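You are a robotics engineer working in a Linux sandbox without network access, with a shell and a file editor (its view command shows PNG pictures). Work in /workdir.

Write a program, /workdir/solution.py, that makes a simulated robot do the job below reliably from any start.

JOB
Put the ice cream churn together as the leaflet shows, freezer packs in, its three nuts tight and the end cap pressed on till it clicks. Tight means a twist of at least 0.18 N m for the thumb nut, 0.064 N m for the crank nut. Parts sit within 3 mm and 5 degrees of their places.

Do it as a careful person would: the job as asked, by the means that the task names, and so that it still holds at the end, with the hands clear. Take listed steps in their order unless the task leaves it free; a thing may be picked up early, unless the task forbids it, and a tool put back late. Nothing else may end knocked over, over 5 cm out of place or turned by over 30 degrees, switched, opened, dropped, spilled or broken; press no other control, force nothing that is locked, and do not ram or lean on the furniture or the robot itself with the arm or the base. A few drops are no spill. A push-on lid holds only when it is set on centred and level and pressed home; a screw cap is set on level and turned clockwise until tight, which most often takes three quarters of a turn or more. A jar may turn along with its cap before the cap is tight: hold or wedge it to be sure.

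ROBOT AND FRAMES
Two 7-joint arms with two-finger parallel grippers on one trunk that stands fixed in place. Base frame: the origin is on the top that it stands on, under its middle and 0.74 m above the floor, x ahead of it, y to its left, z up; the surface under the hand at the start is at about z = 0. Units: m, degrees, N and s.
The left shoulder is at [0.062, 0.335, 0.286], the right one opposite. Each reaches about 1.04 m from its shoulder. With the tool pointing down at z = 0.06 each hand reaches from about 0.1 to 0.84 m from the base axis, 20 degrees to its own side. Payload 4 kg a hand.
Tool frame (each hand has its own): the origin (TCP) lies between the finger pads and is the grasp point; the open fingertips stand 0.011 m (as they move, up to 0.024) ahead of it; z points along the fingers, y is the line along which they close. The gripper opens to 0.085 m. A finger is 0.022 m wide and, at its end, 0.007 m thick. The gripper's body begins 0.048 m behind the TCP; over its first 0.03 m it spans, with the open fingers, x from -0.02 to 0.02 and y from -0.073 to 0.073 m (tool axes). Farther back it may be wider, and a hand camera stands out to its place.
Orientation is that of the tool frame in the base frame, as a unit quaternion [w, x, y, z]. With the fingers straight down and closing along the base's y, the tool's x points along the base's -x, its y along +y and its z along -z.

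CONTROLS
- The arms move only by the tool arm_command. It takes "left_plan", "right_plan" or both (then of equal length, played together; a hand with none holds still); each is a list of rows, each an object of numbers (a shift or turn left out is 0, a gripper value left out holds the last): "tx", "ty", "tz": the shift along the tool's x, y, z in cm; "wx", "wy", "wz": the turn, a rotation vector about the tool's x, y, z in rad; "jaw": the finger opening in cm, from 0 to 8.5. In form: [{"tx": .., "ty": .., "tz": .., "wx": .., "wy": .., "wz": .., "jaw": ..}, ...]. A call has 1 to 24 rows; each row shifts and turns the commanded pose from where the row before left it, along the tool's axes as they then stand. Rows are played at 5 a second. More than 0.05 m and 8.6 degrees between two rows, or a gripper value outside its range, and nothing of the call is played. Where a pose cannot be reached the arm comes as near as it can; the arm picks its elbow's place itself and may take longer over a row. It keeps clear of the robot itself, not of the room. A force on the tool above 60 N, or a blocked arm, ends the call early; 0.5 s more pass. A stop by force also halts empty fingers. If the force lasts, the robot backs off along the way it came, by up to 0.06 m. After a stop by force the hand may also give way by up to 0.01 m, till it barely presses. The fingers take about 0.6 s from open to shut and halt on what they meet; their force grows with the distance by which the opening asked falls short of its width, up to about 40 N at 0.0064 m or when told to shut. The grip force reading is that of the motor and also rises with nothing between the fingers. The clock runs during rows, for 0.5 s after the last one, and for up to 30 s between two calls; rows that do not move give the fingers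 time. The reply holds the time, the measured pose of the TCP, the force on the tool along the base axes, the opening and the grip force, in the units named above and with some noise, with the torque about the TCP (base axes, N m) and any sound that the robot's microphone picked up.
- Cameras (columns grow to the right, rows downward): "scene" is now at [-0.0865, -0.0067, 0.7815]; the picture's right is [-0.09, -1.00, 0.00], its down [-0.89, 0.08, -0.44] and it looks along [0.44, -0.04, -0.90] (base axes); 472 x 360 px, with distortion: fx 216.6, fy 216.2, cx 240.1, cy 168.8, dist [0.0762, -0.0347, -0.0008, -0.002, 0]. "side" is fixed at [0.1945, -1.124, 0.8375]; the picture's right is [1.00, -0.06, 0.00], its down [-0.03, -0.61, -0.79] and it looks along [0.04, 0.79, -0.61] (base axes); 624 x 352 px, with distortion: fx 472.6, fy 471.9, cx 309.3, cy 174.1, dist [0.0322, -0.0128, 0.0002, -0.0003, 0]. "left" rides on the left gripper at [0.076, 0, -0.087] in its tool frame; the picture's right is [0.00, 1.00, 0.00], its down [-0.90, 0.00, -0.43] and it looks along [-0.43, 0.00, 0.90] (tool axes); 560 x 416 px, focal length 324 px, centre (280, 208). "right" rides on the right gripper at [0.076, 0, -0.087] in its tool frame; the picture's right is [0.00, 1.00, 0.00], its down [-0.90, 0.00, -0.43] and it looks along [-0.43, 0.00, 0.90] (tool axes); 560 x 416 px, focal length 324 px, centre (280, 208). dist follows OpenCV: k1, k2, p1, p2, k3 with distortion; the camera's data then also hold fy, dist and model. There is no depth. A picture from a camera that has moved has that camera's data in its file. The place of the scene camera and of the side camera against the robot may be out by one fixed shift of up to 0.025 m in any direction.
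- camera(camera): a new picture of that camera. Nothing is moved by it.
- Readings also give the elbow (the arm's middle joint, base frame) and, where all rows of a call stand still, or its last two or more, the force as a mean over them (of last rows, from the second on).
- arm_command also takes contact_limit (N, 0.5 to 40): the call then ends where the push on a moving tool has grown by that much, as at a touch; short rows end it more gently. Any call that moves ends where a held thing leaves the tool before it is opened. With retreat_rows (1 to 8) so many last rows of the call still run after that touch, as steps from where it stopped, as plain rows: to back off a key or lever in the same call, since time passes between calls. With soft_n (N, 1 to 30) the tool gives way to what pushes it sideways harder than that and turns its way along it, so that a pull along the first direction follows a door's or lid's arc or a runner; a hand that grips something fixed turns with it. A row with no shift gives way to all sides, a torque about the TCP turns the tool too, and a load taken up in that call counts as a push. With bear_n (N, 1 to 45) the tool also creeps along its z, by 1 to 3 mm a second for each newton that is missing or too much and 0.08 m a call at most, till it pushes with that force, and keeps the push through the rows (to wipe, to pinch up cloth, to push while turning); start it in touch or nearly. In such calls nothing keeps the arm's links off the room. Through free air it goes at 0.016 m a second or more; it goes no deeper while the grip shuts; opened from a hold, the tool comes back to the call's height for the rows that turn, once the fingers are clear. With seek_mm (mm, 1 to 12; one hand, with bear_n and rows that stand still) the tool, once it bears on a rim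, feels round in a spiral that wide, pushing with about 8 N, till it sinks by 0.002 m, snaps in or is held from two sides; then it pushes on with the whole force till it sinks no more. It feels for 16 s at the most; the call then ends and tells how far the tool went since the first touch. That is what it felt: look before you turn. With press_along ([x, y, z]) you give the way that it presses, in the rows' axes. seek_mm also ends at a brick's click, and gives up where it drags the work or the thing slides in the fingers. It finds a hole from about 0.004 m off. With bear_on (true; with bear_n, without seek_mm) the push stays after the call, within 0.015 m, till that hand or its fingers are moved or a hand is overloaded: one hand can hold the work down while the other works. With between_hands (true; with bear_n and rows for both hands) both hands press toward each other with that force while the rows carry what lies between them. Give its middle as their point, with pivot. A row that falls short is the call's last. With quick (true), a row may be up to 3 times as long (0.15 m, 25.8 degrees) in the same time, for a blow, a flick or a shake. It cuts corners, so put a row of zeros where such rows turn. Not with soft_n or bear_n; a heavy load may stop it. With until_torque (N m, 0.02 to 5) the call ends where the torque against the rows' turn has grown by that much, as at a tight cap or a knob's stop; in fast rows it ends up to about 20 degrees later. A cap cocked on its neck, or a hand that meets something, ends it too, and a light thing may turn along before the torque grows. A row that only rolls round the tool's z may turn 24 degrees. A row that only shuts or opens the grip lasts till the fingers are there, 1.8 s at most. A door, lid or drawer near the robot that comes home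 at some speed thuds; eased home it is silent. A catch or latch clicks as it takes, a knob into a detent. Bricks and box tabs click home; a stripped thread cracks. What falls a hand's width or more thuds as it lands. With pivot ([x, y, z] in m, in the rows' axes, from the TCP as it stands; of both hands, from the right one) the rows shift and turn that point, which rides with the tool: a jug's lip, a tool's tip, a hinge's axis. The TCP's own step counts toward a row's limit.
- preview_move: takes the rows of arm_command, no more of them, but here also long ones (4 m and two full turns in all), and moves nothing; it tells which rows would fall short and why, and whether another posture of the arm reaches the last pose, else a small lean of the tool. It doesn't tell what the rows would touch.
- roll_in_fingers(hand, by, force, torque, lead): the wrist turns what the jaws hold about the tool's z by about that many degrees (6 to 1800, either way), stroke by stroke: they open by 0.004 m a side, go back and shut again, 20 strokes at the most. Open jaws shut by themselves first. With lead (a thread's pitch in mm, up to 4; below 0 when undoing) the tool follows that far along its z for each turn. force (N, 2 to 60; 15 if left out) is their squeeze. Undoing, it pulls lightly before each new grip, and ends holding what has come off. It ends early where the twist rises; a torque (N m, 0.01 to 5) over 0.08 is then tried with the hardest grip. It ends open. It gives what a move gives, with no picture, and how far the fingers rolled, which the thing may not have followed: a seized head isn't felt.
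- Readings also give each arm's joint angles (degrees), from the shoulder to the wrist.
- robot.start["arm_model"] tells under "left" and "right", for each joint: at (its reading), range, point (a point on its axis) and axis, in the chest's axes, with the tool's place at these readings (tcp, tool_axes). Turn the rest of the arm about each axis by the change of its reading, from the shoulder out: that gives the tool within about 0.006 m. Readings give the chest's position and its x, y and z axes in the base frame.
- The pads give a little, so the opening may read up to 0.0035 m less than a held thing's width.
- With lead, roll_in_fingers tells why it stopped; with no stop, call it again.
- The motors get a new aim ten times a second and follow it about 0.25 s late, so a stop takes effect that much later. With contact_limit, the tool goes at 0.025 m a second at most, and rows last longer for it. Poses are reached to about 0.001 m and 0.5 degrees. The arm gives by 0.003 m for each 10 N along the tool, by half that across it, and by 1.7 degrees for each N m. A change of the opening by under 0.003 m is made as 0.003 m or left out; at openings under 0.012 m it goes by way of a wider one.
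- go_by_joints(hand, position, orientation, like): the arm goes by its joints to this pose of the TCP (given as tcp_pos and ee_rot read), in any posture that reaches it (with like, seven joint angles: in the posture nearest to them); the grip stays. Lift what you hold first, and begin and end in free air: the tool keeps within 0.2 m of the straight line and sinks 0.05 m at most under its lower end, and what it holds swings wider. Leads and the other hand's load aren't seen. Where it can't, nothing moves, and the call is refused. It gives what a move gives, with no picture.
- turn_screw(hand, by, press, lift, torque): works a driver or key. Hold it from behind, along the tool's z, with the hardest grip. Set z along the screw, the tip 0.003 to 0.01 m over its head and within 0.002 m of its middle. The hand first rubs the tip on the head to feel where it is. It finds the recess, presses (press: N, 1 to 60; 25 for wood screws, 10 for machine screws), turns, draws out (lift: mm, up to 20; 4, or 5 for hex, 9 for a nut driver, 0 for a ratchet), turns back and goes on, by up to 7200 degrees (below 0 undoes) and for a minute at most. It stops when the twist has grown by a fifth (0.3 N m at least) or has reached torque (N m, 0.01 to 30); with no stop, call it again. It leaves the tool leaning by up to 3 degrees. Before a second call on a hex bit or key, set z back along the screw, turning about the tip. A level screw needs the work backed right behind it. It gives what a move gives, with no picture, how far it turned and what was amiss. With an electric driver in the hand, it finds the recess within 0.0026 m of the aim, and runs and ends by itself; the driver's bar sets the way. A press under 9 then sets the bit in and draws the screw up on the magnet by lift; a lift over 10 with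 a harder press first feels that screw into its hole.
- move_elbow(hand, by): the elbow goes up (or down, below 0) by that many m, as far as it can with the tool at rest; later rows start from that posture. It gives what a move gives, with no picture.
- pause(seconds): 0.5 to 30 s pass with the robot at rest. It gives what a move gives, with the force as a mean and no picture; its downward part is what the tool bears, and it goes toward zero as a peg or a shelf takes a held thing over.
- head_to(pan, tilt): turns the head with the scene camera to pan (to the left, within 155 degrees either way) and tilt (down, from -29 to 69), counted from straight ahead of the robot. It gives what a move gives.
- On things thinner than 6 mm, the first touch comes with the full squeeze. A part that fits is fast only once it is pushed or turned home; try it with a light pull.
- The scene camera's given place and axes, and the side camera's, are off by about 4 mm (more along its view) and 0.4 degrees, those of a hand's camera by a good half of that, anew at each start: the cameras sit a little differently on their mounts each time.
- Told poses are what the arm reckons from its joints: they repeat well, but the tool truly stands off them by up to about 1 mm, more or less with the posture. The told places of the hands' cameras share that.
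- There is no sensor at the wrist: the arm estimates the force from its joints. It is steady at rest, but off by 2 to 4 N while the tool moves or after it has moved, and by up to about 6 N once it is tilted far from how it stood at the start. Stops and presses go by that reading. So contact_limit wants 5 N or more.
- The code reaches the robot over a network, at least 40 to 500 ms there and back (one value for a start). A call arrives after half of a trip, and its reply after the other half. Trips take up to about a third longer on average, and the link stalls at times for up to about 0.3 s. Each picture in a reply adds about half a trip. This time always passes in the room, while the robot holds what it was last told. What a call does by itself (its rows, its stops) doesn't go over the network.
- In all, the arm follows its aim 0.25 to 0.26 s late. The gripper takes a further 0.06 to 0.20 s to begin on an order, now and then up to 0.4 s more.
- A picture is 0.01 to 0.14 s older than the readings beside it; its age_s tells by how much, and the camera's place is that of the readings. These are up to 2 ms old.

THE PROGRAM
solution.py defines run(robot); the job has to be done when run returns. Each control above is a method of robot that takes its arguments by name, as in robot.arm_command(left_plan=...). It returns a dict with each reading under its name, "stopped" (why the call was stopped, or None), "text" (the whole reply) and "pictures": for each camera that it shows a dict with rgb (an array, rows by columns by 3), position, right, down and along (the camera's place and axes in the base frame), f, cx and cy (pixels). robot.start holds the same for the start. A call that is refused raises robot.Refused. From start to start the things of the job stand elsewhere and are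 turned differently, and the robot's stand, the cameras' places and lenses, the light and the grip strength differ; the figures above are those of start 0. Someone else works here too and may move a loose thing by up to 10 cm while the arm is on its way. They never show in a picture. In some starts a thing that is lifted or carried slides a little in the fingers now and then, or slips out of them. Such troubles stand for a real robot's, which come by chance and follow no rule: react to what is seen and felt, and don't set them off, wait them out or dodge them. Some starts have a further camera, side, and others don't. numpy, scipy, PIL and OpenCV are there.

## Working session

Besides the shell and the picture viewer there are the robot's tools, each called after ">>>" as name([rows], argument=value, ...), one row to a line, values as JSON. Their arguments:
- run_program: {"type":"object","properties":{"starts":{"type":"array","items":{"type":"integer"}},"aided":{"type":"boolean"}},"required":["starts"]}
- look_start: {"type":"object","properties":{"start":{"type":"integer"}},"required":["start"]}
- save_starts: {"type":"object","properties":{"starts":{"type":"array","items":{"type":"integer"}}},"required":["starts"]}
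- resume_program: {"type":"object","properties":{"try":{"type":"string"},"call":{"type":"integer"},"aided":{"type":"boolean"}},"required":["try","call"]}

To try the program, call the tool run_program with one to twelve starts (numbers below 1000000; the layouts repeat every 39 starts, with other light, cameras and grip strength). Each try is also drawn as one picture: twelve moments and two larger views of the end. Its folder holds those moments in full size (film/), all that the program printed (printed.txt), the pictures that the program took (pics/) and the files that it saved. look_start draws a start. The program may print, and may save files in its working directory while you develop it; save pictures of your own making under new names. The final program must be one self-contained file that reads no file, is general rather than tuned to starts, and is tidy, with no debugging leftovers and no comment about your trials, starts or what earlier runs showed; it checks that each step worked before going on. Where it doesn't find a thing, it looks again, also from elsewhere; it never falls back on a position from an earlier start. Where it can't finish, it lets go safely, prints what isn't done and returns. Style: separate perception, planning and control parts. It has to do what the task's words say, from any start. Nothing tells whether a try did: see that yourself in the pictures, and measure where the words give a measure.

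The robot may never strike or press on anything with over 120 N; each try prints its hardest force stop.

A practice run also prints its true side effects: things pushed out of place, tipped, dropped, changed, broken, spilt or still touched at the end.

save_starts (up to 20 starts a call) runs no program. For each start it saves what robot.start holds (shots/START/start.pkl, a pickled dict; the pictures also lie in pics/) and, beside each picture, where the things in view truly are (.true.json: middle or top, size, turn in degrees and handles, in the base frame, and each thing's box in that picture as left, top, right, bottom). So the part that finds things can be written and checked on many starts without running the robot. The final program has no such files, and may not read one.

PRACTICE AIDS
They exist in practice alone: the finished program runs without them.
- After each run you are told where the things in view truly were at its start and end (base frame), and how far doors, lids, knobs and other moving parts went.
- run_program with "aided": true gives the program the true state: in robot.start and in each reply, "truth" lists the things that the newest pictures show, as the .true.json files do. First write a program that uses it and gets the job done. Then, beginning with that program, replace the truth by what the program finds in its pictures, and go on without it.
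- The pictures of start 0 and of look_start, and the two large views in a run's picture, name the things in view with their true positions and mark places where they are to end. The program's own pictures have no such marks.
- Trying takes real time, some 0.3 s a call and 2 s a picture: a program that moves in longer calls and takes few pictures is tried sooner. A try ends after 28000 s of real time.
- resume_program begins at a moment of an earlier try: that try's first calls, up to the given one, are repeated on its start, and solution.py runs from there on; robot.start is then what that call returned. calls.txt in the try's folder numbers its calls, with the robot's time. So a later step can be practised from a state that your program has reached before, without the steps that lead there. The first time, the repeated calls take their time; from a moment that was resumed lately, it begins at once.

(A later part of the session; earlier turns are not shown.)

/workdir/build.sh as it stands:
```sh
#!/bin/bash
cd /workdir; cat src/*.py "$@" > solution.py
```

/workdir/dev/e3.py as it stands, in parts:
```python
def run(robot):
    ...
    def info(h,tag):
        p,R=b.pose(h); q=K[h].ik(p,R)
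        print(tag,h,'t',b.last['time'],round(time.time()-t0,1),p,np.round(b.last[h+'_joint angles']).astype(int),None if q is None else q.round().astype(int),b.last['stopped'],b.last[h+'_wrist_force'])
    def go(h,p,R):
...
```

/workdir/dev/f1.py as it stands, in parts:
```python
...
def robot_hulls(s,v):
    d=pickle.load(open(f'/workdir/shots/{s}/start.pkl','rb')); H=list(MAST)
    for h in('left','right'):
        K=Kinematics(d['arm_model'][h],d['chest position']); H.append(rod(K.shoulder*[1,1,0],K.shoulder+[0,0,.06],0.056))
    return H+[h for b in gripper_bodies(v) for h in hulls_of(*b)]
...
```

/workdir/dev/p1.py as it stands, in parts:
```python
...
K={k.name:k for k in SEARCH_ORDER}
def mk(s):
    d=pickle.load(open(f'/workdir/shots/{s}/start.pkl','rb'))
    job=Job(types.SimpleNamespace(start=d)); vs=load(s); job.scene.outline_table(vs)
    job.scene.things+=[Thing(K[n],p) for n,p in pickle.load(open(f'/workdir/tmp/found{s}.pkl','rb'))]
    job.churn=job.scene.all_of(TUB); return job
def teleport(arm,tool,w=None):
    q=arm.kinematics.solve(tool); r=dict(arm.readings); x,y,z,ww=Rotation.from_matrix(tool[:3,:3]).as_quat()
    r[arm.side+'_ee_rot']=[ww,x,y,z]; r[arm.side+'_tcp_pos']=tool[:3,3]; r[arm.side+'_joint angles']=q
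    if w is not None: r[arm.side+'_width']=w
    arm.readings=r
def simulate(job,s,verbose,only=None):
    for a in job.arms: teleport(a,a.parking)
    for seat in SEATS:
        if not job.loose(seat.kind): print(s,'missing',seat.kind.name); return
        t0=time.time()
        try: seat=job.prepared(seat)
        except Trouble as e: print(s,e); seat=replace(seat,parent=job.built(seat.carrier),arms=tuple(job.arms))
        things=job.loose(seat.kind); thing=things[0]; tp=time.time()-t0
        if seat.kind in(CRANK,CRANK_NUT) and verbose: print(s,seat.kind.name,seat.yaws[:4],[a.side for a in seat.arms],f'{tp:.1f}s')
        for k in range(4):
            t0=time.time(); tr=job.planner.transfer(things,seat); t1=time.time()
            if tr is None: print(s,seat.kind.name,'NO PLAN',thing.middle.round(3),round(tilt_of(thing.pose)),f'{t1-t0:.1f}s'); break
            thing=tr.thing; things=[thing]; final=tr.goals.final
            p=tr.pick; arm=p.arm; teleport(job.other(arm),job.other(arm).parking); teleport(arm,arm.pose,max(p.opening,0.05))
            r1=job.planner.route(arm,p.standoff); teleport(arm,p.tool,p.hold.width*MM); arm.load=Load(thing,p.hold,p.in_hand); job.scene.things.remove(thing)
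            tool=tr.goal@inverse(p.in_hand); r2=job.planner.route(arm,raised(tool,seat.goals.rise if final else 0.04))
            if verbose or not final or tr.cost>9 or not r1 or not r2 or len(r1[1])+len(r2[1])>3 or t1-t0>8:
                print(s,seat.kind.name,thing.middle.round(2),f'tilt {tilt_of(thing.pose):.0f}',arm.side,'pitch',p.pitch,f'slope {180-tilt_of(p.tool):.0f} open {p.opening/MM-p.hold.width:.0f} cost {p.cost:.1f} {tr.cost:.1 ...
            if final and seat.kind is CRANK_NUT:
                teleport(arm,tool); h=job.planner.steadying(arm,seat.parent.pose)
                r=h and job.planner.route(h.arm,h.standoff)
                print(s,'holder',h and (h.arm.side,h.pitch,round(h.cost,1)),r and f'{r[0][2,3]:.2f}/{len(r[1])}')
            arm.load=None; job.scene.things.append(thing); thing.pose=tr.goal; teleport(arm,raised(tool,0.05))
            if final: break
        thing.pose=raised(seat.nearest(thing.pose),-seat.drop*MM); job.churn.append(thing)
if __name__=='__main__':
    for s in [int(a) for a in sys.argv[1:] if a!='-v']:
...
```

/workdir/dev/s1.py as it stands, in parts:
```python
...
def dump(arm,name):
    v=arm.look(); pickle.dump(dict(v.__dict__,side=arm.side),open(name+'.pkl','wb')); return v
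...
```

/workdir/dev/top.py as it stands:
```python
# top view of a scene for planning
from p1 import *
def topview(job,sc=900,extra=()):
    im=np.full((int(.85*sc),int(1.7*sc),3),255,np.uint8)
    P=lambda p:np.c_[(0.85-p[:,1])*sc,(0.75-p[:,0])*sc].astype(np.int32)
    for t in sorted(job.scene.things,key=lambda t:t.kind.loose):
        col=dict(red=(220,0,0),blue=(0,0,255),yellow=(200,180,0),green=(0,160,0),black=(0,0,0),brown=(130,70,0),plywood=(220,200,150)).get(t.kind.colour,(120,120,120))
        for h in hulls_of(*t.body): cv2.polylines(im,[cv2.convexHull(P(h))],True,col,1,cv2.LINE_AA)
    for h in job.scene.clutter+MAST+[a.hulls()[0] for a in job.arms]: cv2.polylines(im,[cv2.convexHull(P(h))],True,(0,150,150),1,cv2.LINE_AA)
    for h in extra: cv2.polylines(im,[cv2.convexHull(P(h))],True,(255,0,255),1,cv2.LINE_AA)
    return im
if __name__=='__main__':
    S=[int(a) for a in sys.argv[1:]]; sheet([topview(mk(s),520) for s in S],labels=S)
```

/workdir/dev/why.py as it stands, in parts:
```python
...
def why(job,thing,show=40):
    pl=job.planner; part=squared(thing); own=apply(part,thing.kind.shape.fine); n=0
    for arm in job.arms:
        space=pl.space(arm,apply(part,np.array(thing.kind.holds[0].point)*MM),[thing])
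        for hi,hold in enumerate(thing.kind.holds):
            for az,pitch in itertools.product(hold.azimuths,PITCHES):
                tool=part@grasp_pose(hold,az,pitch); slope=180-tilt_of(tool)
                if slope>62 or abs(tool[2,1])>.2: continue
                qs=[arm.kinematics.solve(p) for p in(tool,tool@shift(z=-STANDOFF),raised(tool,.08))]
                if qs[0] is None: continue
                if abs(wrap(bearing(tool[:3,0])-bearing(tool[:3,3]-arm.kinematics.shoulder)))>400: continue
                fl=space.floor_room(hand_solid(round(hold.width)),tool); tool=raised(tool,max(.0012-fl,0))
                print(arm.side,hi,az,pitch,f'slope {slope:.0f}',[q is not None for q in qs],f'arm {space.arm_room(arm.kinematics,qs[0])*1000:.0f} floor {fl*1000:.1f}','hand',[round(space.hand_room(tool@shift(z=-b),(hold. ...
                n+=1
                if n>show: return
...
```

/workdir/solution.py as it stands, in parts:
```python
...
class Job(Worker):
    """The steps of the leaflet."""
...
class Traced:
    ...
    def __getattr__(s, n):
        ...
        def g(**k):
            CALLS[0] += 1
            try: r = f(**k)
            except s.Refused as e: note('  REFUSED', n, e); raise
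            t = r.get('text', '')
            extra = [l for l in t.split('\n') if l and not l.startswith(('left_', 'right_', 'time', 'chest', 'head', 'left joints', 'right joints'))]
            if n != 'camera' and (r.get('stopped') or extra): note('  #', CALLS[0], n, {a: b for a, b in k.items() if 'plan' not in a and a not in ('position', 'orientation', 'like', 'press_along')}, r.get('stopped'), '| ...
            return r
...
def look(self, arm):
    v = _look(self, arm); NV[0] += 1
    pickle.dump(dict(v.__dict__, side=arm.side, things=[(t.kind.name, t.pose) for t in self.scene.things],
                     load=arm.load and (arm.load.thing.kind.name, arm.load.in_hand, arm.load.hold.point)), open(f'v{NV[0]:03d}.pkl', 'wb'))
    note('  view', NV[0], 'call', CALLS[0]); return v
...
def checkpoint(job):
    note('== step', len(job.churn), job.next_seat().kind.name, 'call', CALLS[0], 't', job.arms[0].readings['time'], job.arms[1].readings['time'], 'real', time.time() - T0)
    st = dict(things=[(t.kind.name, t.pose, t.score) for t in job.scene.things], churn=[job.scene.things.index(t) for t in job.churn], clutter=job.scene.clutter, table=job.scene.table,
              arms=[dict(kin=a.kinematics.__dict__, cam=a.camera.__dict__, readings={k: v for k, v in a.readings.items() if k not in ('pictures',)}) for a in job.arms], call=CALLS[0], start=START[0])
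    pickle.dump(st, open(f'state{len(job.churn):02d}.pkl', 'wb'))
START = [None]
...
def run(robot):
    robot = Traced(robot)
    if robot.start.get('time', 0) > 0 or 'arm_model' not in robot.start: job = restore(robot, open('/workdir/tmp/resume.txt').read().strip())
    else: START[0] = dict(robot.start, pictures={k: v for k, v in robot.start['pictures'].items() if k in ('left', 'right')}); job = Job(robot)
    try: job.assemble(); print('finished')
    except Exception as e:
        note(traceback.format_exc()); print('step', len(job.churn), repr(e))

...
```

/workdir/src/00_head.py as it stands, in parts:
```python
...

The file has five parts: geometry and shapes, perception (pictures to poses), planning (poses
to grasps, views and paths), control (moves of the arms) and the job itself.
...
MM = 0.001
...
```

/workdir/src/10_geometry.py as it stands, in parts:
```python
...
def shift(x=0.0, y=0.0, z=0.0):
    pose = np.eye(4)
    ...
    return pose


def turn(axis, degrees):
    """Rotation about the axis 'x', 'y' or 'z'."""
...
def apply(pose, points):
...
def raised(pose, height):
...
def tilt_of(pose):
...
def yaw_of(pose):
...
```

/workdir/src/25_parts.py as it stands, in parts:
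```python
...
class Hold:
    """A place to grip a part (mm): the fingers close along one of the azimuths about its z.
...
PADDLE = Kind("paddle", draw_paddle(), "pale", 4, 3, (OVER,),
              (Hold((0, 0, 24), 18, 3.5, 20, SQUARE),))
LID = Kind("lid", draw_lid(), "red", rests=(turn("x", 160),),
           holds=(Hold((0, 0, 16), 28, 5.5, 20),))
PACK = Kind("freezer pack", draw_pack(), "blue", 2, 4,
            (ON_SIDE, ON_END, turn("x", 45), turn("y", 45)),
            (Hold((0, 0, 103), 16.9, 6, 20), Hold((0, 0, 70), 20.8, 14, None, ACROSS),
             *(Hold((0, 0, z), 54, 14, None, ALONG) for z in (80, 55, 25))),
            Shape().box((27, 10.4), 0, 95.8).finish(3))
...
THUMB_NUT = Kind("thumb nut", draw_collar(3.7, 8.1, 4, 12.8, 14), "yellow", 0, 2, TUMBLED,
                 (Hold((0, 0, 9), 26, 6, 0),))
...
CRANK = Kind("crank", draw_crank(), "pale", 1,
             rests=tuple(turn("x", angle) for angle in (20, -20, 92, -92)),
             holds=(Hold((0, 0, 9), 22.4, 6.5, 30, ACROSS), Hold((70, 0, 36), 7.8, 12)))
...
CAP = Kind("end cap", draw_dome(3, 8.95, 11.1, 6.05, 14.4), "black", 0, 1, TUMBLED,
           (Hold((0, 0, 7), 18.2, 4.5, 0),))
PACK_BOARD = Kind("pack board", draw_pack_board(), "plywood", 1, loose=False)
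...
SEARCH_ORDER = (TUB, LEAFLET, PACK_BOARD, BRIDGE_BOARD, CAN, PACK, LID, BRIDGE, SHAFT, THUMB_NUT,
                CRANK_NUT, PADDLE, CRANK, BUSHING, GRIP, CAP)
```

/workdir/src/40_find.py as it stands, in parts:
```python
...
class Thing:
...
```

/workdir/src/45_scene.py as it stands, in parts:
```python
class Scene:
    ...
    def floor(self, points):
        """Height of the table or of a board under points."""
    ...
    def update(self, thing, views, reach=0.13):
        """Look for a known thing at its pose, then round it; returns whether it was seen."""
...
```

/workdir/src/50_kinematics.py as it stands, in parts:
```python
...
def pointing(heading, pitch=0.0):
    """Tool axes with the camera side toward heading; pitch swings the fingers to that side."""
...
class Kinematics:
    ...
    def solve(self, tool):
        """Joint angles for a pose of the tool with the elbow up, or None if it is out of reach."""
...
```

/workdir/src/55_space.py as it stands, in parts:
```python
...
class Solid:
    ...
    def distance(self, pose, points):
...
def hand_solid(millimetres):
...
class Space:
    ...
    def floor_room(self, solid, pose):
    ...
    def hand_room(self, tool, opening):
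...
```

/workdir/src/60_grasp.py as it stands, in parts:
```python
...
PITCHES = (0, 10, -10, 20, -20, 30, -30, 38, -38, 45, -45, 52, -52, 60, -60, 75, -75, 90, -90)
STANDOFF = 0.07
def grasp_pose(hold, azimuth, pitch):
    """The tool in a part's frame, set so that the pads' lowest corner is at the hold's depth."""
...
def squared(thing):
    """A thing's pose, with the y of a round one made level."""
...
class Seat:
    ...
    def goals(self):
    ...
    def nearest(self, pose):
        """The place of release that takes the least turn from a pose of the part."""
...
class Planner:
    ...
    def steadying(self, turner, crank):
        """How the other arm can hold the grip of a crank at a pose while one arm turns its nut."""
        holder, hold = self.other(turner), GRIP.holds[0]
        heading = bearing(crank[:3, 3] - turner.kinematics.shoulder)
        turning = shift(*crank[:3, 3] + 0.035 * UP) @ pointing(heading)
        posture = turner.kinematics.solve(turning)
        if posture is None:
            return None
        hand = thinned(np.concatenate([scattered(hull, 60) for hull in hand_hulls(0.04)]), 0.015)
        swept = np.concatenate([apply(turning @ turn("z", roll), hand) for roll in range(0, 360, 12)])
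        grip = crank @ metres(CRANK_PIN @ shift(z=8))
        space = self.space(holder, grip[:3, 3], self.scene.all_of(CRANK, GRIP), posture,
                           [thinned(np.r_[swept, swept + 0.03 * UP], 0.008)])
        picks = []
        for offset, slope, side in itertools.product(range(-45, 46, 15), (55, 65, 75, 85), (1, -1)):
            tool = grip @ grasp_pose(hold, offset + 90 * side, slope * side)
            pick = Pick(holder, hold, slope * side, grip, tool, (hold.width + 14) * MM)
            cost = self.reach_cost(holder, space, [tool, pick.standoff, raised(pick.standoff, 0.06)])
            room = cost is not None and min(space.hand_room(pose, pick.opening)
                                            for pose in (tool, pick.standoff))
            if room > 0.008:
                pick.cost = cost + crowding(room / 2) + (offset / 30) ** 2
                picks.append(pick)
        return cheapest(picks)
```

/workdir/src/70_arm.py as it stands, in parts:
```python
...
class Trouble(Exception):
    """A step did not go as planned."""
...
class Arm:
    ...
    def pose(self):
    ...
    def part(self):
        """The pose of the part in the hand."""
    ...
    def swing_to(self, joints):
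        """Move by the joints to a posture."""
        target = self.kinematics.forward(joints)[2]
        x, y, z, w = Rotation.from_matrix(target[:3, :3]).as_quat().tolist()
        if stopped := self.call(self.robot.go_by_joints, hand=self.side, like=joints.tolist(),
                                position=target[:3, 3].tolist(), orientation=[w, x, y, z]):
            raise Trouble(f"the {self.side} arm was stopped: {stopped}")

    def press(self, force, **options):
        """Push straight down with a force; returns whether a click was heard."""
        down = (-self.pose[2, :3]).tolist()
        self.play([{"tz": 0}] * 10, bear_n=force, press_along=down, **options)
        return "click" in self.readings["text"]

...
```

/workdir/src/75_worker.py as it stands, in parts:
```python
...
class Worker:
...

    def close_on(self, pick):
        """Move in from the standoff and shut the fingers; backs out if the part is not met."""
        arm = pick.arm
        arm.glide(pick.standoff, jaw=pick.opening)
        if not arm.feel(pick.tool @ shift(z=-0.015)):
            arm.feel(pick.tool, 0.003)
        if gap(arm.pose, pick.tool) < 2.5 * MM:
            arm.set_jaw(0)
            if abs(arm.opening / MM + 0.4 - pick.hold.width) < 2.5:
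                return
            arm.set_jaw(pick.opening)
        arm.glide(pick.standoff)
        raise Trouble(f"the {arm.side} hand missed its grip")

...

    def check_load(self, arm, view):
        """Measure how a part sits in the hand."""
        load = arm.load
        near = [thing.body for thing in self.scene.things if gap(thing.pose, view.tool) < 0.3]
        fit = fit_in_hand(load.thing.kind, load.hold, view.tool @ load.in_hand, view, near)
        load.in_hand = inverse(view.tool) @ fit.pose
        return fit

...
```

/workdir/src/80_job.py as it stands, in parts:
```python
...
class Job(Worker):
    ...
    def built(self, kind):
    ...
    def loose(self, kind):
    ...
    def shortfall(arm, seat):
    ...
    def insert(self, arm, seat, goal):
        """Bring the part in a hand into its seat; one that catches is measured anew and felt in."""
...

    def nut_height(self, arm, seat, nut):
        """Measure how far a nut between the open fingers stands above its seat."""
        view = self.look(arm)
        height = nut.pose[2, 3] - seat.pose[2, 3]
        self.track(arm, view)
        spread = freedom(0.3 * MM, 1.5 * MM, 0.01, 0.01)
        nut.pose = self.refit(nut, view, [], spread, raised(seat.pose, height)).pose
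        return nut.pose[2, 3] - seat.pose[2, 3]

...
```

```bash
cd /workdir/dev; export OMP_NUM_THREADS=1 OPENBLAS_NUM_THREADS=1
(timeout 550 python p1.py 7 9 12 16 19 > ../tmp/a.txt 2>&1 &  timeout 550 python p1.py 21 24 29 30 38 > ../tmp/b.txt 2>&1; wait); cat ../tmp/a.txt ../tmp/b.txt; python top.py 4 5 19 30
```

```text
7 lid [0.04 0.44 0.01] tilt 0 left pitch -38 slope 38 open 14 cost 4.7 6.0 [0.53 0.56 0.  ] ['0.38/1', '0.13/1'] 1.1s 0.3s
7 thumb nut [0.22 0.5  0.02] tilt 0 left pitch -10 slope 10 open 14 cost 2.1 3.2 [0.33 0.48 0.01] ['0.23/1', '0.07/1'] 1.0s 0.1s
7 holder ('right', -85, np.float64(3.5)) 0.38/1
7 25s
9 freezer pack [0.47 0.03 0.01] tilt 90 right pitch 60 slope 30 open 14 cost 7.5 10.1 [ 0.55  0.42 -0.  ] ['0.24/1', '0.21/1'] 2.0s 0.2s
9 thumb nut [0.28 0.35 0.02] tilt 0 right pitch 10 slope 10 open 14 cost 1.2 2.7 [0.37 0.32 0.01] ['0.23/1', '0.07/1'] 1.1s 0.1s
9 bushing [ 0.18 -0.49  0.01] tilt 90 right pitch -52 slope 40 open 14 cost 9.5 11.0 [ 0.23 -0.58  0.  ] ['0.38/1', '0.06/1'] 1.0s 0.1s
9 holder ('left', -65, np.float64(4.8)) 0.38/2
9 end cap [ 0.16 -0.35  0.01] tilt 0 left pitch -20 slope 20 open 14 cost 2.9 6.0 [ 0.35 -0.42  0.01] ['0.38/2', '0.06/1'] 1.2s 0.2s
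9 27s
12 thumb nut [0.04 0.44 0.01] tilt 0 left pitch -38 slope 38 open 14 cost 5.1 6.9 [0.13 0.64 0.  ] ['0.26/2', '0.06/1'] 0.9s 0.2s
12 holder ('right', -65, np.float64(3.6)) 0.38/2
12 26s
16 lid [0.1  0.47 0.01] tilt 0 left pitch -30 slope 30 open 14 cost 3.9 5.7 [ 0.47 -0.26  0.  ] ['0.27/1', '0.31/2'] 1.2s 0.5s
16 thumb nut [0.18 0.64 0.01] tilt 12 left pitch 0 slope 12 open 14 cost 1.4 3.0 [ 0.55 -0.06  0.  ] ['0.23/1', '0.30/2'] 1.0s 0.6s
16 crank nut [ 0.19 -0.14  0.02] tilt 0 left pitch 0 slope 0 open 14 cost 0.5 2.6 [ 0.23 -0.08  0.01] ['0.29/1', '0.06/1'] 1.2s 0.1s
16 holder ('left', -65, np.float64(5.5)) 0.38/1
16 end cap [ 0.35 -0.17  0.01] tilt 31 left pitch 10 slope 21 open 14 cost 2.1 4.2 [ 0.35 -0.2   0.  ] ['0.44/2', '0.06/1'] 1.2s 0.1s
16 32s
19 thumb nut [0.23 0.65 0.02] tilt 0 left pitch 0 slope 0 open 14 cost 0.4 2.3 [0.21 0.   0.01] ['0.23/1', '0.21/2'] 1.1s 0.4s
19 crank grip [ 0.5  -0.09  0.01] tilt 90 right pitch 60 slope 30 open 14 cost 7.3 8.1 final ['0.38/3', '0.24/1'] 0.2s 0.4s
19 the place of the crank nut is out of reach
19 holder None None
19 27s
21 thumb nut [0.23 0.35 0.02] tilt 0 right pitch 10 slope 10 open 14 cost 1.7 3.0 [0.41 0.34 0.01] ['0.38/2', '0.10/1'] 2.3s 0.1s
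21 thumb nut [0.29 0.35 0.02] tilt 0 right pitch 10 slope 10 open 14 cost 1.7 3.1 [0.37 0.32 0.01] ['0.38/2', '0.07/1'] 1.1s 0.2s
21 holder ('left', -55, np.float64(4.1)) 0.38/2
21 28s
24 bushing [ 0.17 -0.14  0.01] tilt 56 left pitch -45 slope 11 open 14 cost 4.4 5.8 [ 0.15 -0.18  0.  ] ['0.23/1', '0.10/1'] 1.2s 0.1s
24 holder ('right', -55, np.float64(5.4)) 0.38/2
24 25s
29 thumb nut [0.23 0.35 0.02] tilt 0 right pitch 10 slope 10 open 14 cost 1.3 2.7 [0.39 0.3  0.01] ['0.25/1', '0.10/1'] 2.2s 0.1s
29 thumb nut [0.29 0.36 0.02] tilt 0 right pitch 10 slope 10 open 14 cost 1.7 3.2 [0.37 0.32 0.01] ['0.38/2', '0.07/1'] 1.1s 0.1s
29 crank [ 0.51 -0.5   0.01] tilt 90 right pitch 60 slope 30 open 14 cost 8.7 10.5 [ 0.55 -0.53  0.  ] ['0.38/1', '0.12/1'] 0.7s 0.1s
29 crank grip [ 0.18 -0.46  0.02] tilt 0 left pitch 20 slope 20 open 14 cost 2.8 3.5 final ['0.41/3', '0.07/1'] 0.4s 0.2s
29 holder ('right', -65, np.float64(3.5)) 0.38/1
29 end cap [ 0.23 -0.39  0.02] tilt 0 left pitch 20 slope 20 open 14 cost 2.2 4.1 [ 0.35 -0.4   0.01] ['0.29/1', '0.07/1'] 1.1s 0.1s
29 33s
30 freezer pack [0.12 0.1  0.01] tilt 91 right pitch -90 slope 1 open 14 cost 7.8 8.4 [ 0.13 -0.67  0.01] ['0.24/1', '0.26/2'] 3.0s 0.2s
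30 freezer pack [ 0.15 -0.62  0.01] tilt 91 left pitch -38 slope 53 open 14 cost 8.2 10.8 [ 0.55  0.42 -0.  ] ['0.38/4', '0.05/3'] 1.8s 0.6s
30 thumb nut [0.29 0.35 0.02] tilt 0 right pitch 10 slope 10 open 14 cost 1.7 3.1 [0.37 0.32 0.01] ['0.38/2', '0.07/1'] 2.2s 0.2s
30 thumb nut [0.18 0.34 0.01] tilt 14 right pitch -20 slope 6 open 14 cost 4.0 5.5 [0.37 0.32 0.01] ['0.38/2', '0.06/1'] 1.0s 0.2s
30 crank grip [ 0.53 -0.44  0.01] tilt 91 right pitch 75 slope 16 open 14 cost 7.0 7.4 [ 0.51 -0.43  0.01] ['0.28/1', '0.06/1'] 2.3s 0.1s
30 crank grip [ 0.53 -0.44  0.01] tilt 91 right pitch 60 slope 34 open 14 cost 9.4 10.7 final ['0.08/1', '0.21/1'] 0.2s 0.2s
30 crank nut [ 0.19 -0.45  0.02] tilt 0 right pitch -20 slope 20 open 14 cost 3.3 5.3 [ 0.23 -0.58  0.  ] ['0.29/1', '0.07/1'] 0.9s 0.1s
30 holder ('left', -65, np.float64(4.7)) 0.38/2
30 end cap [ 0.27 -0.46  0.02] tilt 0 right pitch -10 slope 10 open 14 cost 1.6 3.3 [ 0.31 -0.5   0.  ] ['0.26/1', '0.07/1'] 1.0s 0.1s
30 37s
38 freezer pack [0.45 0.02 0.03] tilt 90 right pitch 38 slope 52 open 14 cost 5.3 8.0 [ 0.55  0.38 -0.  ] ['0.24/1', '0.25/1'] 2.0s 0.3s
38 thumb nut [0.26 0.35 0.02] tilt 0 right pitch 10 slope 10 open 14 cost 1.1 2.6 [0.37 0.32 0.01] ['0.23/1', '0.07/1'] 1.1s 0.1s
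38 crank grip [ 0.53 -0.47  0.01] tilt 90 right pitch 60 slope 34 open 14 cost 10.2 11.6 final [None, '0.27/1'] 0.2s 0.7s
38 crank nut [ 0.2  -0.48  0.01] tilt 21 right pitch 0 slope 21 open 14 cost 1.8 2.2 final ['0.29/2', '0.06/2'] 0.2s 0.2s
38 holder ('left', -55, np.float64(4.3)) 0.38/2
38 27s
```

View /workdir/tmp/m.png

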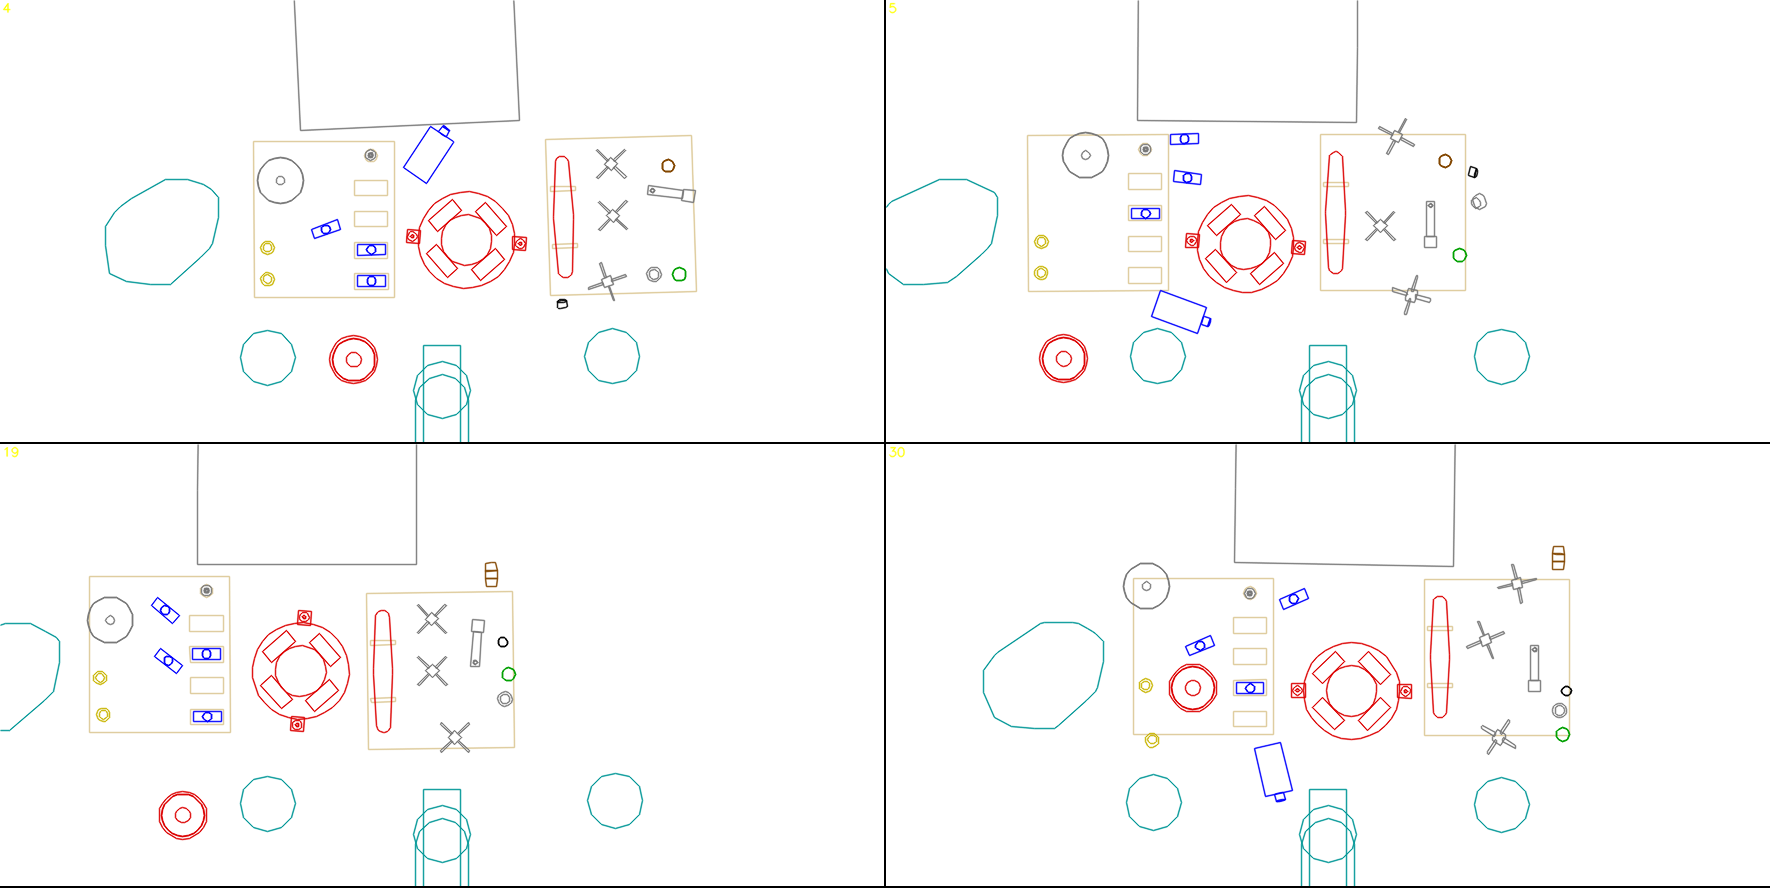

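```bash
cd /workdir/dev; export OMP_NUM_THREADS=1 OPENBLAS_NUM_THREADS=1
cat > w2.py <<'E'
from p1 import *
def upto(job,kind):
    for a in job.arms: teleport(a,a.parking)
    for seat in SEATS:
        if seat.kind is kind: return replace(seat,parent=job.built(seat.carrier))
        seat=replace(seat,parent=job.built(seat.carrier)); t=job.loose(seat.kind)[0]
        t.pose=seat.pose@turn('z',seat.yaws[0]); job.churn.append(t)
if __name__=='__main__':
  job=mk(19); seat=upto(job,CRANK); print(seat.pose[:3,3],yaw_of(seat.pose))
  for yaw in range(0,360,45):
    print(yaw,[(h and (h.arm.side,h.pitch,round(h.cost,1))) for h in [job.planner.steadying(a,seat.pose@turn('z',yaw)) for a in job.arms]])
  for a in job.arms:
    for z in(0.19,0.22,0.26):
        q=a.kinematics.solve(shift(*seat.pose[:2,3],z)@pointing(0)); print(a.side,z,q)
  print(job.arms[0].kinematics.low,job.arms[0].kinematics.high)
  job=mk(4); seat=upto(job,CAP); t=job.loose(CAP)[0]; pl=job.planner; part=squared(t); own=apply(part,CAP.shape.fine); print(t.pose,job.scene.floor(t.middle))
  for arm in job.arms:
    space=pl.space(arm,t.middle,[t]); hold=CAP.holds[0]
    for az,pitch in itertools.product(hold.azimuths,PITCHES):
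        tool=part@grasp_pose(hold,az,pitch); slope=180-tilt_of(tool)
        if slope>62 or abs(tool[2,1])>.2: continue
        qs=[arm.kinematics.solve(p) for p in(tool,tool@shift(z=-STANDOFF),raised(tool,.06))]
        fl=space.floor_room(hand_solid(round(hold.width)),tool); tool=raised(tool,max(.0012-fl,0))
        print(arm.side,az,pitch,f'slope {slope:.0f}',[q is not None for q in qs],f'floor {fl*1000:.1f}','hand',[round(space.hand_room(tool@shift(z=-b),(hold.width+8)*MM)*1000) for b in(0,.02,.045,.07)],'own',round(hand_solid(round(hold.width+8)).distance(tool,own)*1000))
E
python w2.py
```

```text
[0.3134 0.2715 0.167 ] -3.774361506029941
0 [None, None]
45 [None, None]
90 [None, ('left', -65, np.float64(3.8))]
135 [None, ('left', -75, np.float64(5.7))]
180 [None, None]
225 [None, ('left', -65, np.float64(7.1))]
270 [('right', 75, np.float64(5.2)), None]
315 [('right', -65, np.float64(3.6)), None]
left 0.19 [ 13.9923   3.4831   0.     127.5186   0.0062  48.9933 -13.9945]
left 0.22 [ 13.9923   0.4115   0.     123.8601   0.0057  55.7234 -13.9936]
left 0.26 [ 13.9923  -2.7732   0.     118.519    0.0052  64.2491 -13.9927]
right 0.19 [ 67.6077  54.2704  -0.      41.5757   0.0015  84.1619 -67.6119]
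right 0.22 [ 67.6077  53.8975  -0.      36.8759   0.0015  89.2346 -67.6118]
right 0.26 [ 67.6077  54.4585  -0.      28.3985   0.0015  97.1509 -67.6116]
[-169. -120. -169.    6. -169. -113. -165.] [169. 120. 169. 141. 169. 113. 165.]
[[-0.1303  0.1554  0.9792  0.1592]
 [ 0.9912  0.0419  0.1253 -0.2316]
 [-0.0216  0.987  -0.1595  0.0082]
 [ 0.      0.      0.      1.    ]] 0.0
left 90 38 slope 61 [True, True, True] floor -46.2 hand [10, 7, -7, -8] own 17
left 90 45 slope 54 [True, True, True] floor -30.1 hand [4, 10, -4, -10] own 8
left 90 52 slope 47 [True, True, True] floor -13.5 hand [2, 7, 2, -9] own 4
left 90 60 slope 39 [True, True, True] floor -15.8 hand [0, 2, 3, -3] own 5
left 90 75 slope 24 [True, True, True] floor -14.0 hand [2, 2, 12, 15] own 5
left 90 90 slope 9 [True, True, True] floor -11.6 hand [3, 7, 27, 27] own 4
left 270 -38 slope 61 [True, True, True] floor -10.5 hand [2, 3, 9, 5] own 4
left 270 -45 slope 54 [True, True, True] floor -10.0 hand [2, 2, 2, -4] own 4
left 270 -52 slope 47 [True, True, True] floor -10.7 hand [2, 2, 2, -10] own 4
left 270 -60 slope 39 [True, True, True] floor -15.8 hand [0, 2, 3, -3] own 5
left 270 -75 slope 24 [True, True, True] floor -14.0 hand [16, 16, 20, 15] own 5
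left 270 -90 slope 9 [True, True, True] floor -11.6 hand [13, 13, 15, 16] own 4
right 90 38 slope 61 [True, True, True] floor -46.2 hand [10, 7, -7, -8] own 17
right 90 45 slope 54 [True, True, True] floor -30.1 hand [4, 10, -4, -10] own 8
right 90 52 slope 47 [True, True, True] floor -13.5 hand [2, 7, 2, -9] own 4
right 90 60 slope 39 [True, True, True] floor -15.8 hand [0, 2, 3, -3] own 5
right 90 75 slope 24 [True, True, True] floor -14.0 hand [2, 2, 12, 15] own 5
right 90 90 slope 9 [False, False, False] floor -11.6 hand [3, 7, 27, 27] own 4
right 270 -38 slope 61 [False, False, False] floor -10.5 hand [2, 3, 9, 5] own 4
right 270 -45 slope 54 [False, False, False] floor -10.0 hand [2, 2, 2, -4] own 4
right 270 -52 slope 47 [False, False, False] floor -10.7 hand [2, 2, 2, -10] own 4
right 270 -60 slope 39 [False, False, False] floor -15.8 hand [0, 2, 3, -3] own 5
right 270 -75 slope 24 [False, False, False] floor -14.0 hand [16, 16, 20, 15] own 5
right 270 -90 slope 9 [False, False, False] floor -11.6 hand [13, 13, 15, 16] own 4
```

```bash
cd /workdir; python - <<'E'
def sub(f,a,b,n=1):
    s=open(f).read(); assert s.count(a)>=1,(f,a); assert n==0 or s.count(a)==n,(f,a,s.count(a)); open(f,'w').write(s.replace(a,b))
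sub('src/60_grasp.py','''        if posture is None:
            return None
        hand = thinned''','''        if posture is None or turner.kinematics.solve(raised(turning, 0.065)) is None:
            return None
        hand = thinned''')
sub('src/25_parts.py','''(Hold((0, 0, 7), 18.2, 4.5, 0),))''','''(Hold((0, 0, 7), 18.2, 4.5, 0), Hold((0, 0, 5), 18.2, 18)))''')
E
cat > dev/trace.py <<'E'


# ---- development tracing
import pickle, os, time, traceback, resource, re
np.set_printoptions(precision=2, suppress=True, linewidth=200)
LOG = open('log.txt', 'w'); CALLS = [0]; NV = [0]; T0 = time.time(); SIM = [0]; START = [None]; EVENTS = []
def fmt(a):
    if isinstance(a, (float, np.floating)): return f'{a:.3g}'
    if isinstance(a, np.ndarray): return '[' + ' '.join(f'{x:.1f}' for x in a.ravel()) + ']'
    if isinstance(a, (tuple, list)): return '(' + ' '.join(map(fmt, a)) + ')'
    return str(a)
def note(*a): print(*map(fmt, a), file=LOG, flush=True)
def delta(a, b):
    """b against a: mm in the base frame and degrees"""
    return fmt((b[:3, 3] - a[:3, 3]) / MM) + fmt(np.degrees(Rotation.from_matrix(b[:3, :3] @ a[:3, :3].T).as_rotvec()))
class Traced:
    def __init__(s, r): s._r = r; s.start = r.start; s.Refused = r.Refused
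    def __getattr__(s, n):
        f = getattr(s._r, n)
        def g(**k):
            CALLS[0] += 1
            try: r = f(**k)
            except s.Refused as e: note('  REFUSED', n, e); raise
            SIM[0] = r.get('time', SIM[0])
            extra = [l for l in r.get('text', '').split('\n') if l and not l.startswith(('left_', 'right_', 'time', 'chest', 'head', 'left joints', 'right joints'))]
            side = k.get('hand') or ('left' if 'left_plan' in k else 'right')
            if n != 'camera' and (r.get('stopped') or extra):
                txt = '|'.join(extra); st = r.get('stopped')
                if st and st in txt: st = ''
                note('  #', CALLS[0], n[:4], side[0], {a: b for a, b in k.items() if 'plan' not in a and a not in ('position', 'orientation', 'like', 'press_along', 'hand')}, 'F', np.array(r[side + '_wrist_force']), st or '', txt[:500])
            return r
        return g
def wrapm(cls, name):
    def deco(f):
        old = getattr(cls, name); setattr(cls, name, lambda self, *a, **k: f(old, self, *a, **k))
    return deco
@wrapm(Worker, 'look')
def _(old, self, arm):
    v = old(self, arm); NV[0] += 1
    pickle.dump(dict(v.__dict__, side=arm.side, things=[(t.kind.name, t.pose) for t in self.scene.things], call=CALLS[0],
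                     load=arm.load and (arm.load.thing.kind.name, arm.load.in_hand, arm.load.hold.point)), open(f'v{NV[0]:03d}.pkl', 'wb'))
    return v
@wrapm(Scene, 'stock')
def _(old, self, views):
    old(self, views); note('stock', *[f'{t.kind.name}:{t.score:.2f}' + (f'/{tilt_of(t.pose):.0f}deg' if tilt_of(t.pose) > 2 else '') for t in self.things])
@wrapm(Scene, 'update')
def _(old, self, thing, views, *a):
    before = thing.pose; r = old(self, thing, views, *a); note('  update', f'v{NV[0]}', thing.kind.name, r, delta(before, thing.pose), 'tilt', tilt_of(thing.pose), 'score', thing.score); return r
@wrapm(Planner, 'transfer')
def _(old, self, things, seat):
    t0 = time.process_time(); t = old(self, things, seat)
    note('  plan', *([t.pick.arm.side, t.thing.middle / MM, 'pitch', t.pick.pitch, 'hold', t.thing.kind.holds.index(t.pick.hold), 'cost', t.cost, 'final' if t.goals.final else f'to {fmt(t.goal[:3, 3] / MM)} tilt {tilt_of(t.goal):.0f}'] if t else ['NONE']), f'{time.process_time() - t0:.1f}s'); return t
@wrapm(Worker, 'grip')
def _(old, self, thing, pick):
    old(self, thing, pick); note('  grip', CALLS[0], 'w', pick.arm.opening / MM, delta(pick.tool, pick.arm.pose))
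@wrapm(Worker, 'check_load')
def _(old, self, arm, view):
    before = arm.load.in_hand; f = old(self, arm, view); m = shift(*np.array(arm.load.hold.point) * MM)
    note('  inhand', f'v{NV[0]}', delta(before @ m, arm.load.in_hand @ m), 'sup', f.support, f.count); return f
@wrapm(Job, 'refit')
def _(old, self, thing, view, held, spread, pose=None):
    f = old(self, thing, view, held, spread, pose); note('    refit', f'v{NV[0]}', thing.kind.name, delta(thing.pose if pose is None else pose, f.pose), 'sup', f.support, f.count); return f
@wrapm(Job, 'lower')
def _(old, self, arm, seat):
    r = old(self, arm, seat); note('  lower', bool(r), 'short', self.shortfall(arm, seat) / MM, delta(seat.nearest(arm.part), arm.part)); return r
@wrapm(Job, 'nut_height')
def _(old, self, arm, seat, nut):
    r = old(self, arm, seat, nut); note('  nut', r / MM, 'tool', (arm.pose[:3, 3] - seat.pose[:3, 3]) / MM, 'tilt', 180 - tilt_of(arm.pose), 't', SIM[0]); return r
@wrapm(Arm, 'press')
def _(old, self, force, **k):
    before = self.pose; r = old(self, force, **k); note('  press', force, r, delta(before, self.pose)); return r
@wrapm(Worker, 'close_on')
def _(old, self, pick):
    try: old(self, pick)
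    finally: note('  close', pick.arm.side, 'w', pick.arm.opening / MM)
@wrapm(Worker, 'search')
def _(old, self, kind, *a, **k):
    old(self, kind, *a, **k); t = self.scene.things[-1]; note('  found', f'v{NV[0]}', t.kind.name, t.middle / MM, 'tilt', tilt_of(t.pose), t.score)
_init = Trouble.__init__
def _trouble(self, *a):
    _init(self, *a); note('  TROUBLE', CALLS[0], f'v{NV[0]}', *a); EVENTS.append(str(a[0]))
Trouble.__init__ = _trouble
@wrapm(Job, 'prepared')
def _(old, job, seat):
    note('== step', len(job.churn), seat.kind.name, 'call', CALLS[0], f't {SIM[0]:.0f} real {time.time() - T0:.0f} rss', resource.getrusage(0).ru_maxrss // 1024)
    st = dict(things=[(t.kind.name, t.pose, t.score) for t in job.scene.things], churn=[job.scene.things.index(t) for t in job.churn], clutter=job.scene.clutter, table=job.scene.table,
              arms=[dict(kin=a.kinematics.__dict__, cam=a.camera.__dict__, readings={k: v for k, v in a.readings.items() if k not in ('pictures',)}) for a in job.arms], call=CALLS[0], start=START[0])
    name = f'state{len(job.churn):02d}'
    while os.path.exists(name + '.pkl'): name += 'r'
    pickle.dump(st, open(name + '.pkl', 'wb'))
    return old(job, seat)
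_job_init = Job.__init__
def _make(job, robot):
    if not (robot.start.get('time', 0) > 0 or 'arm_model' not in robot.start):
        START[0] = dict(robot.start, pictures={k: v for k, v in robot.start['pictures'].items() if k in ('left', 'right')}); return _job_init(job, robot)
    st = pickle.load(open(open('/workdir/tmp/resume.txt').read().strip(), 'rb')); K = {k.name: k for k in SEARCH_ORDER}
    robot.start = START[0] = st['start']; _job_init(job, robot)
    job.scene.things += [Thing(K[n], p, s) for n, p, s in st['things']]; job.churn = [job.scene.things[i] for i in st['churn']]
    job.scene.clutter, job.scene.table = st['clutter'], st['table']
    for a, d in zip(job.arms, st['arms']): a.camera.__dict__.update(d['cam']); a.readings = d['readings']
    CALLS[0] = st['call']
Job.__init__ = _make
_run = run
def run(robot):
    try: _run(Traced(robot))
    except Exception as e:
        note(traceback.format_exc()); print('CRASH', repr(e))
    note('== end', CALLS[0], f't {SIM[0]:.0f} real {time.time() - T0:.0f} rss', resource.getrusage(0).ru_maxrss // 1024); print(len(EVENTS), 'troubles')
E
cat > dev/skip.py <<'E'

SEATS = tuple(s for s in SEATS if s.kind not in (PADDLE, PACK, THUMB_NUT, LID))
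E
cat > dev/lg.sh <<'E'
#!/bin/bash
# lg.sh run from-pattern lines width
sed -E 's/: the force on the tool changed.*tool got//' /workdir/runs/$1/log.txt | awk -v p="$2" '$0~p{f=1} f' | head -${3:-60} | cut -c1-${4:-200}
E
./build.sh dev/trace.py dev/skip.py; cd tmp; python -c "
import sys; sys.path.insert(0,'..'); import solution"; cd ../dev; export OMP_NUM_THREADS=1 OPENBLAS_NUM_THREADS=1; python p1.py 4 19; grep -n "setNumThreads" ../src/*
```

```text
4 freezer pack [0.46 0.02 0.01] tilt 90 left pitch 90 slope 2 open 14 cost 9.3 9.7 [0.5  0.43 0.01] ['0.38/2', '0.26/1'] 3.3s 0.2s
4 freezer pack [0.55 0.44 0.01] tilt 90 left pitch 60 slope 30 open 14 cost 7.9 10.2 [ 0.55  0.44 -0.  ] [None, '0.15/2'] 1.5s 0.8s
4 thumb nut [0.27 0.34 0.02] tilt 0 right pitch 0 slope 0 open 14 cost 0.8 1.4 final ['0.38/4', '0.09/1'] 0.4s 0.3s
4 bushing [ 0.22 -0.41  0.02] tilt 0 left pitch 10 slope 10 open 14 cost 1.9 2.9 final ['0.38/4', '0.07/1'] 0.4s 0.2s
4 crank nut [ 0.22 -0.46  0.02] tilt 0 right pitch -20 slope 20 open 14 cost 2.6 4.7 [ 0.13 -0.14  0.  ] ['0.26/1', '0.22/1'] 0.9s 0.4s
4 holder ('right', -55, np.float64(3.9)) 0.38/1
4 end cap [ 0.17 -0.23  0.01] tilt 99 left pitch -75 slope 24 open 14 cost 8.9 9.5 [ 0.14 -0.2   0.01] ['0.29/1', '0.24/1'] 3.5s 0.1s
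4 end cap [ 0.15 -0.2   0.01] tilt 99 left pitch 60 slope 39 open 8 cost 16.5 18.4 [ 0.37 -0.36  0.01] [None, '0.18/1'] 1.1s 0.5s
4 34s
19 thumb nut [0.23 0.65 0.02] tilt 0 left pitch 0 slope 0 open 14 cost 0.4 2.3 [0.21 0.   0.01] ['0.23/1', '0.21/2'] 1.2s 0.4s
19 crank grip [ 0.5  -0.09  0.01] tilt 90 right pitch 60 slope 30 open 14 cost 7.3 8.1 final ['0.38/3', '0.24/1'] 0.2s 0.4s
19 holder ('right', -55, np.float64(3.9)) 0.38/2
19 24s
```

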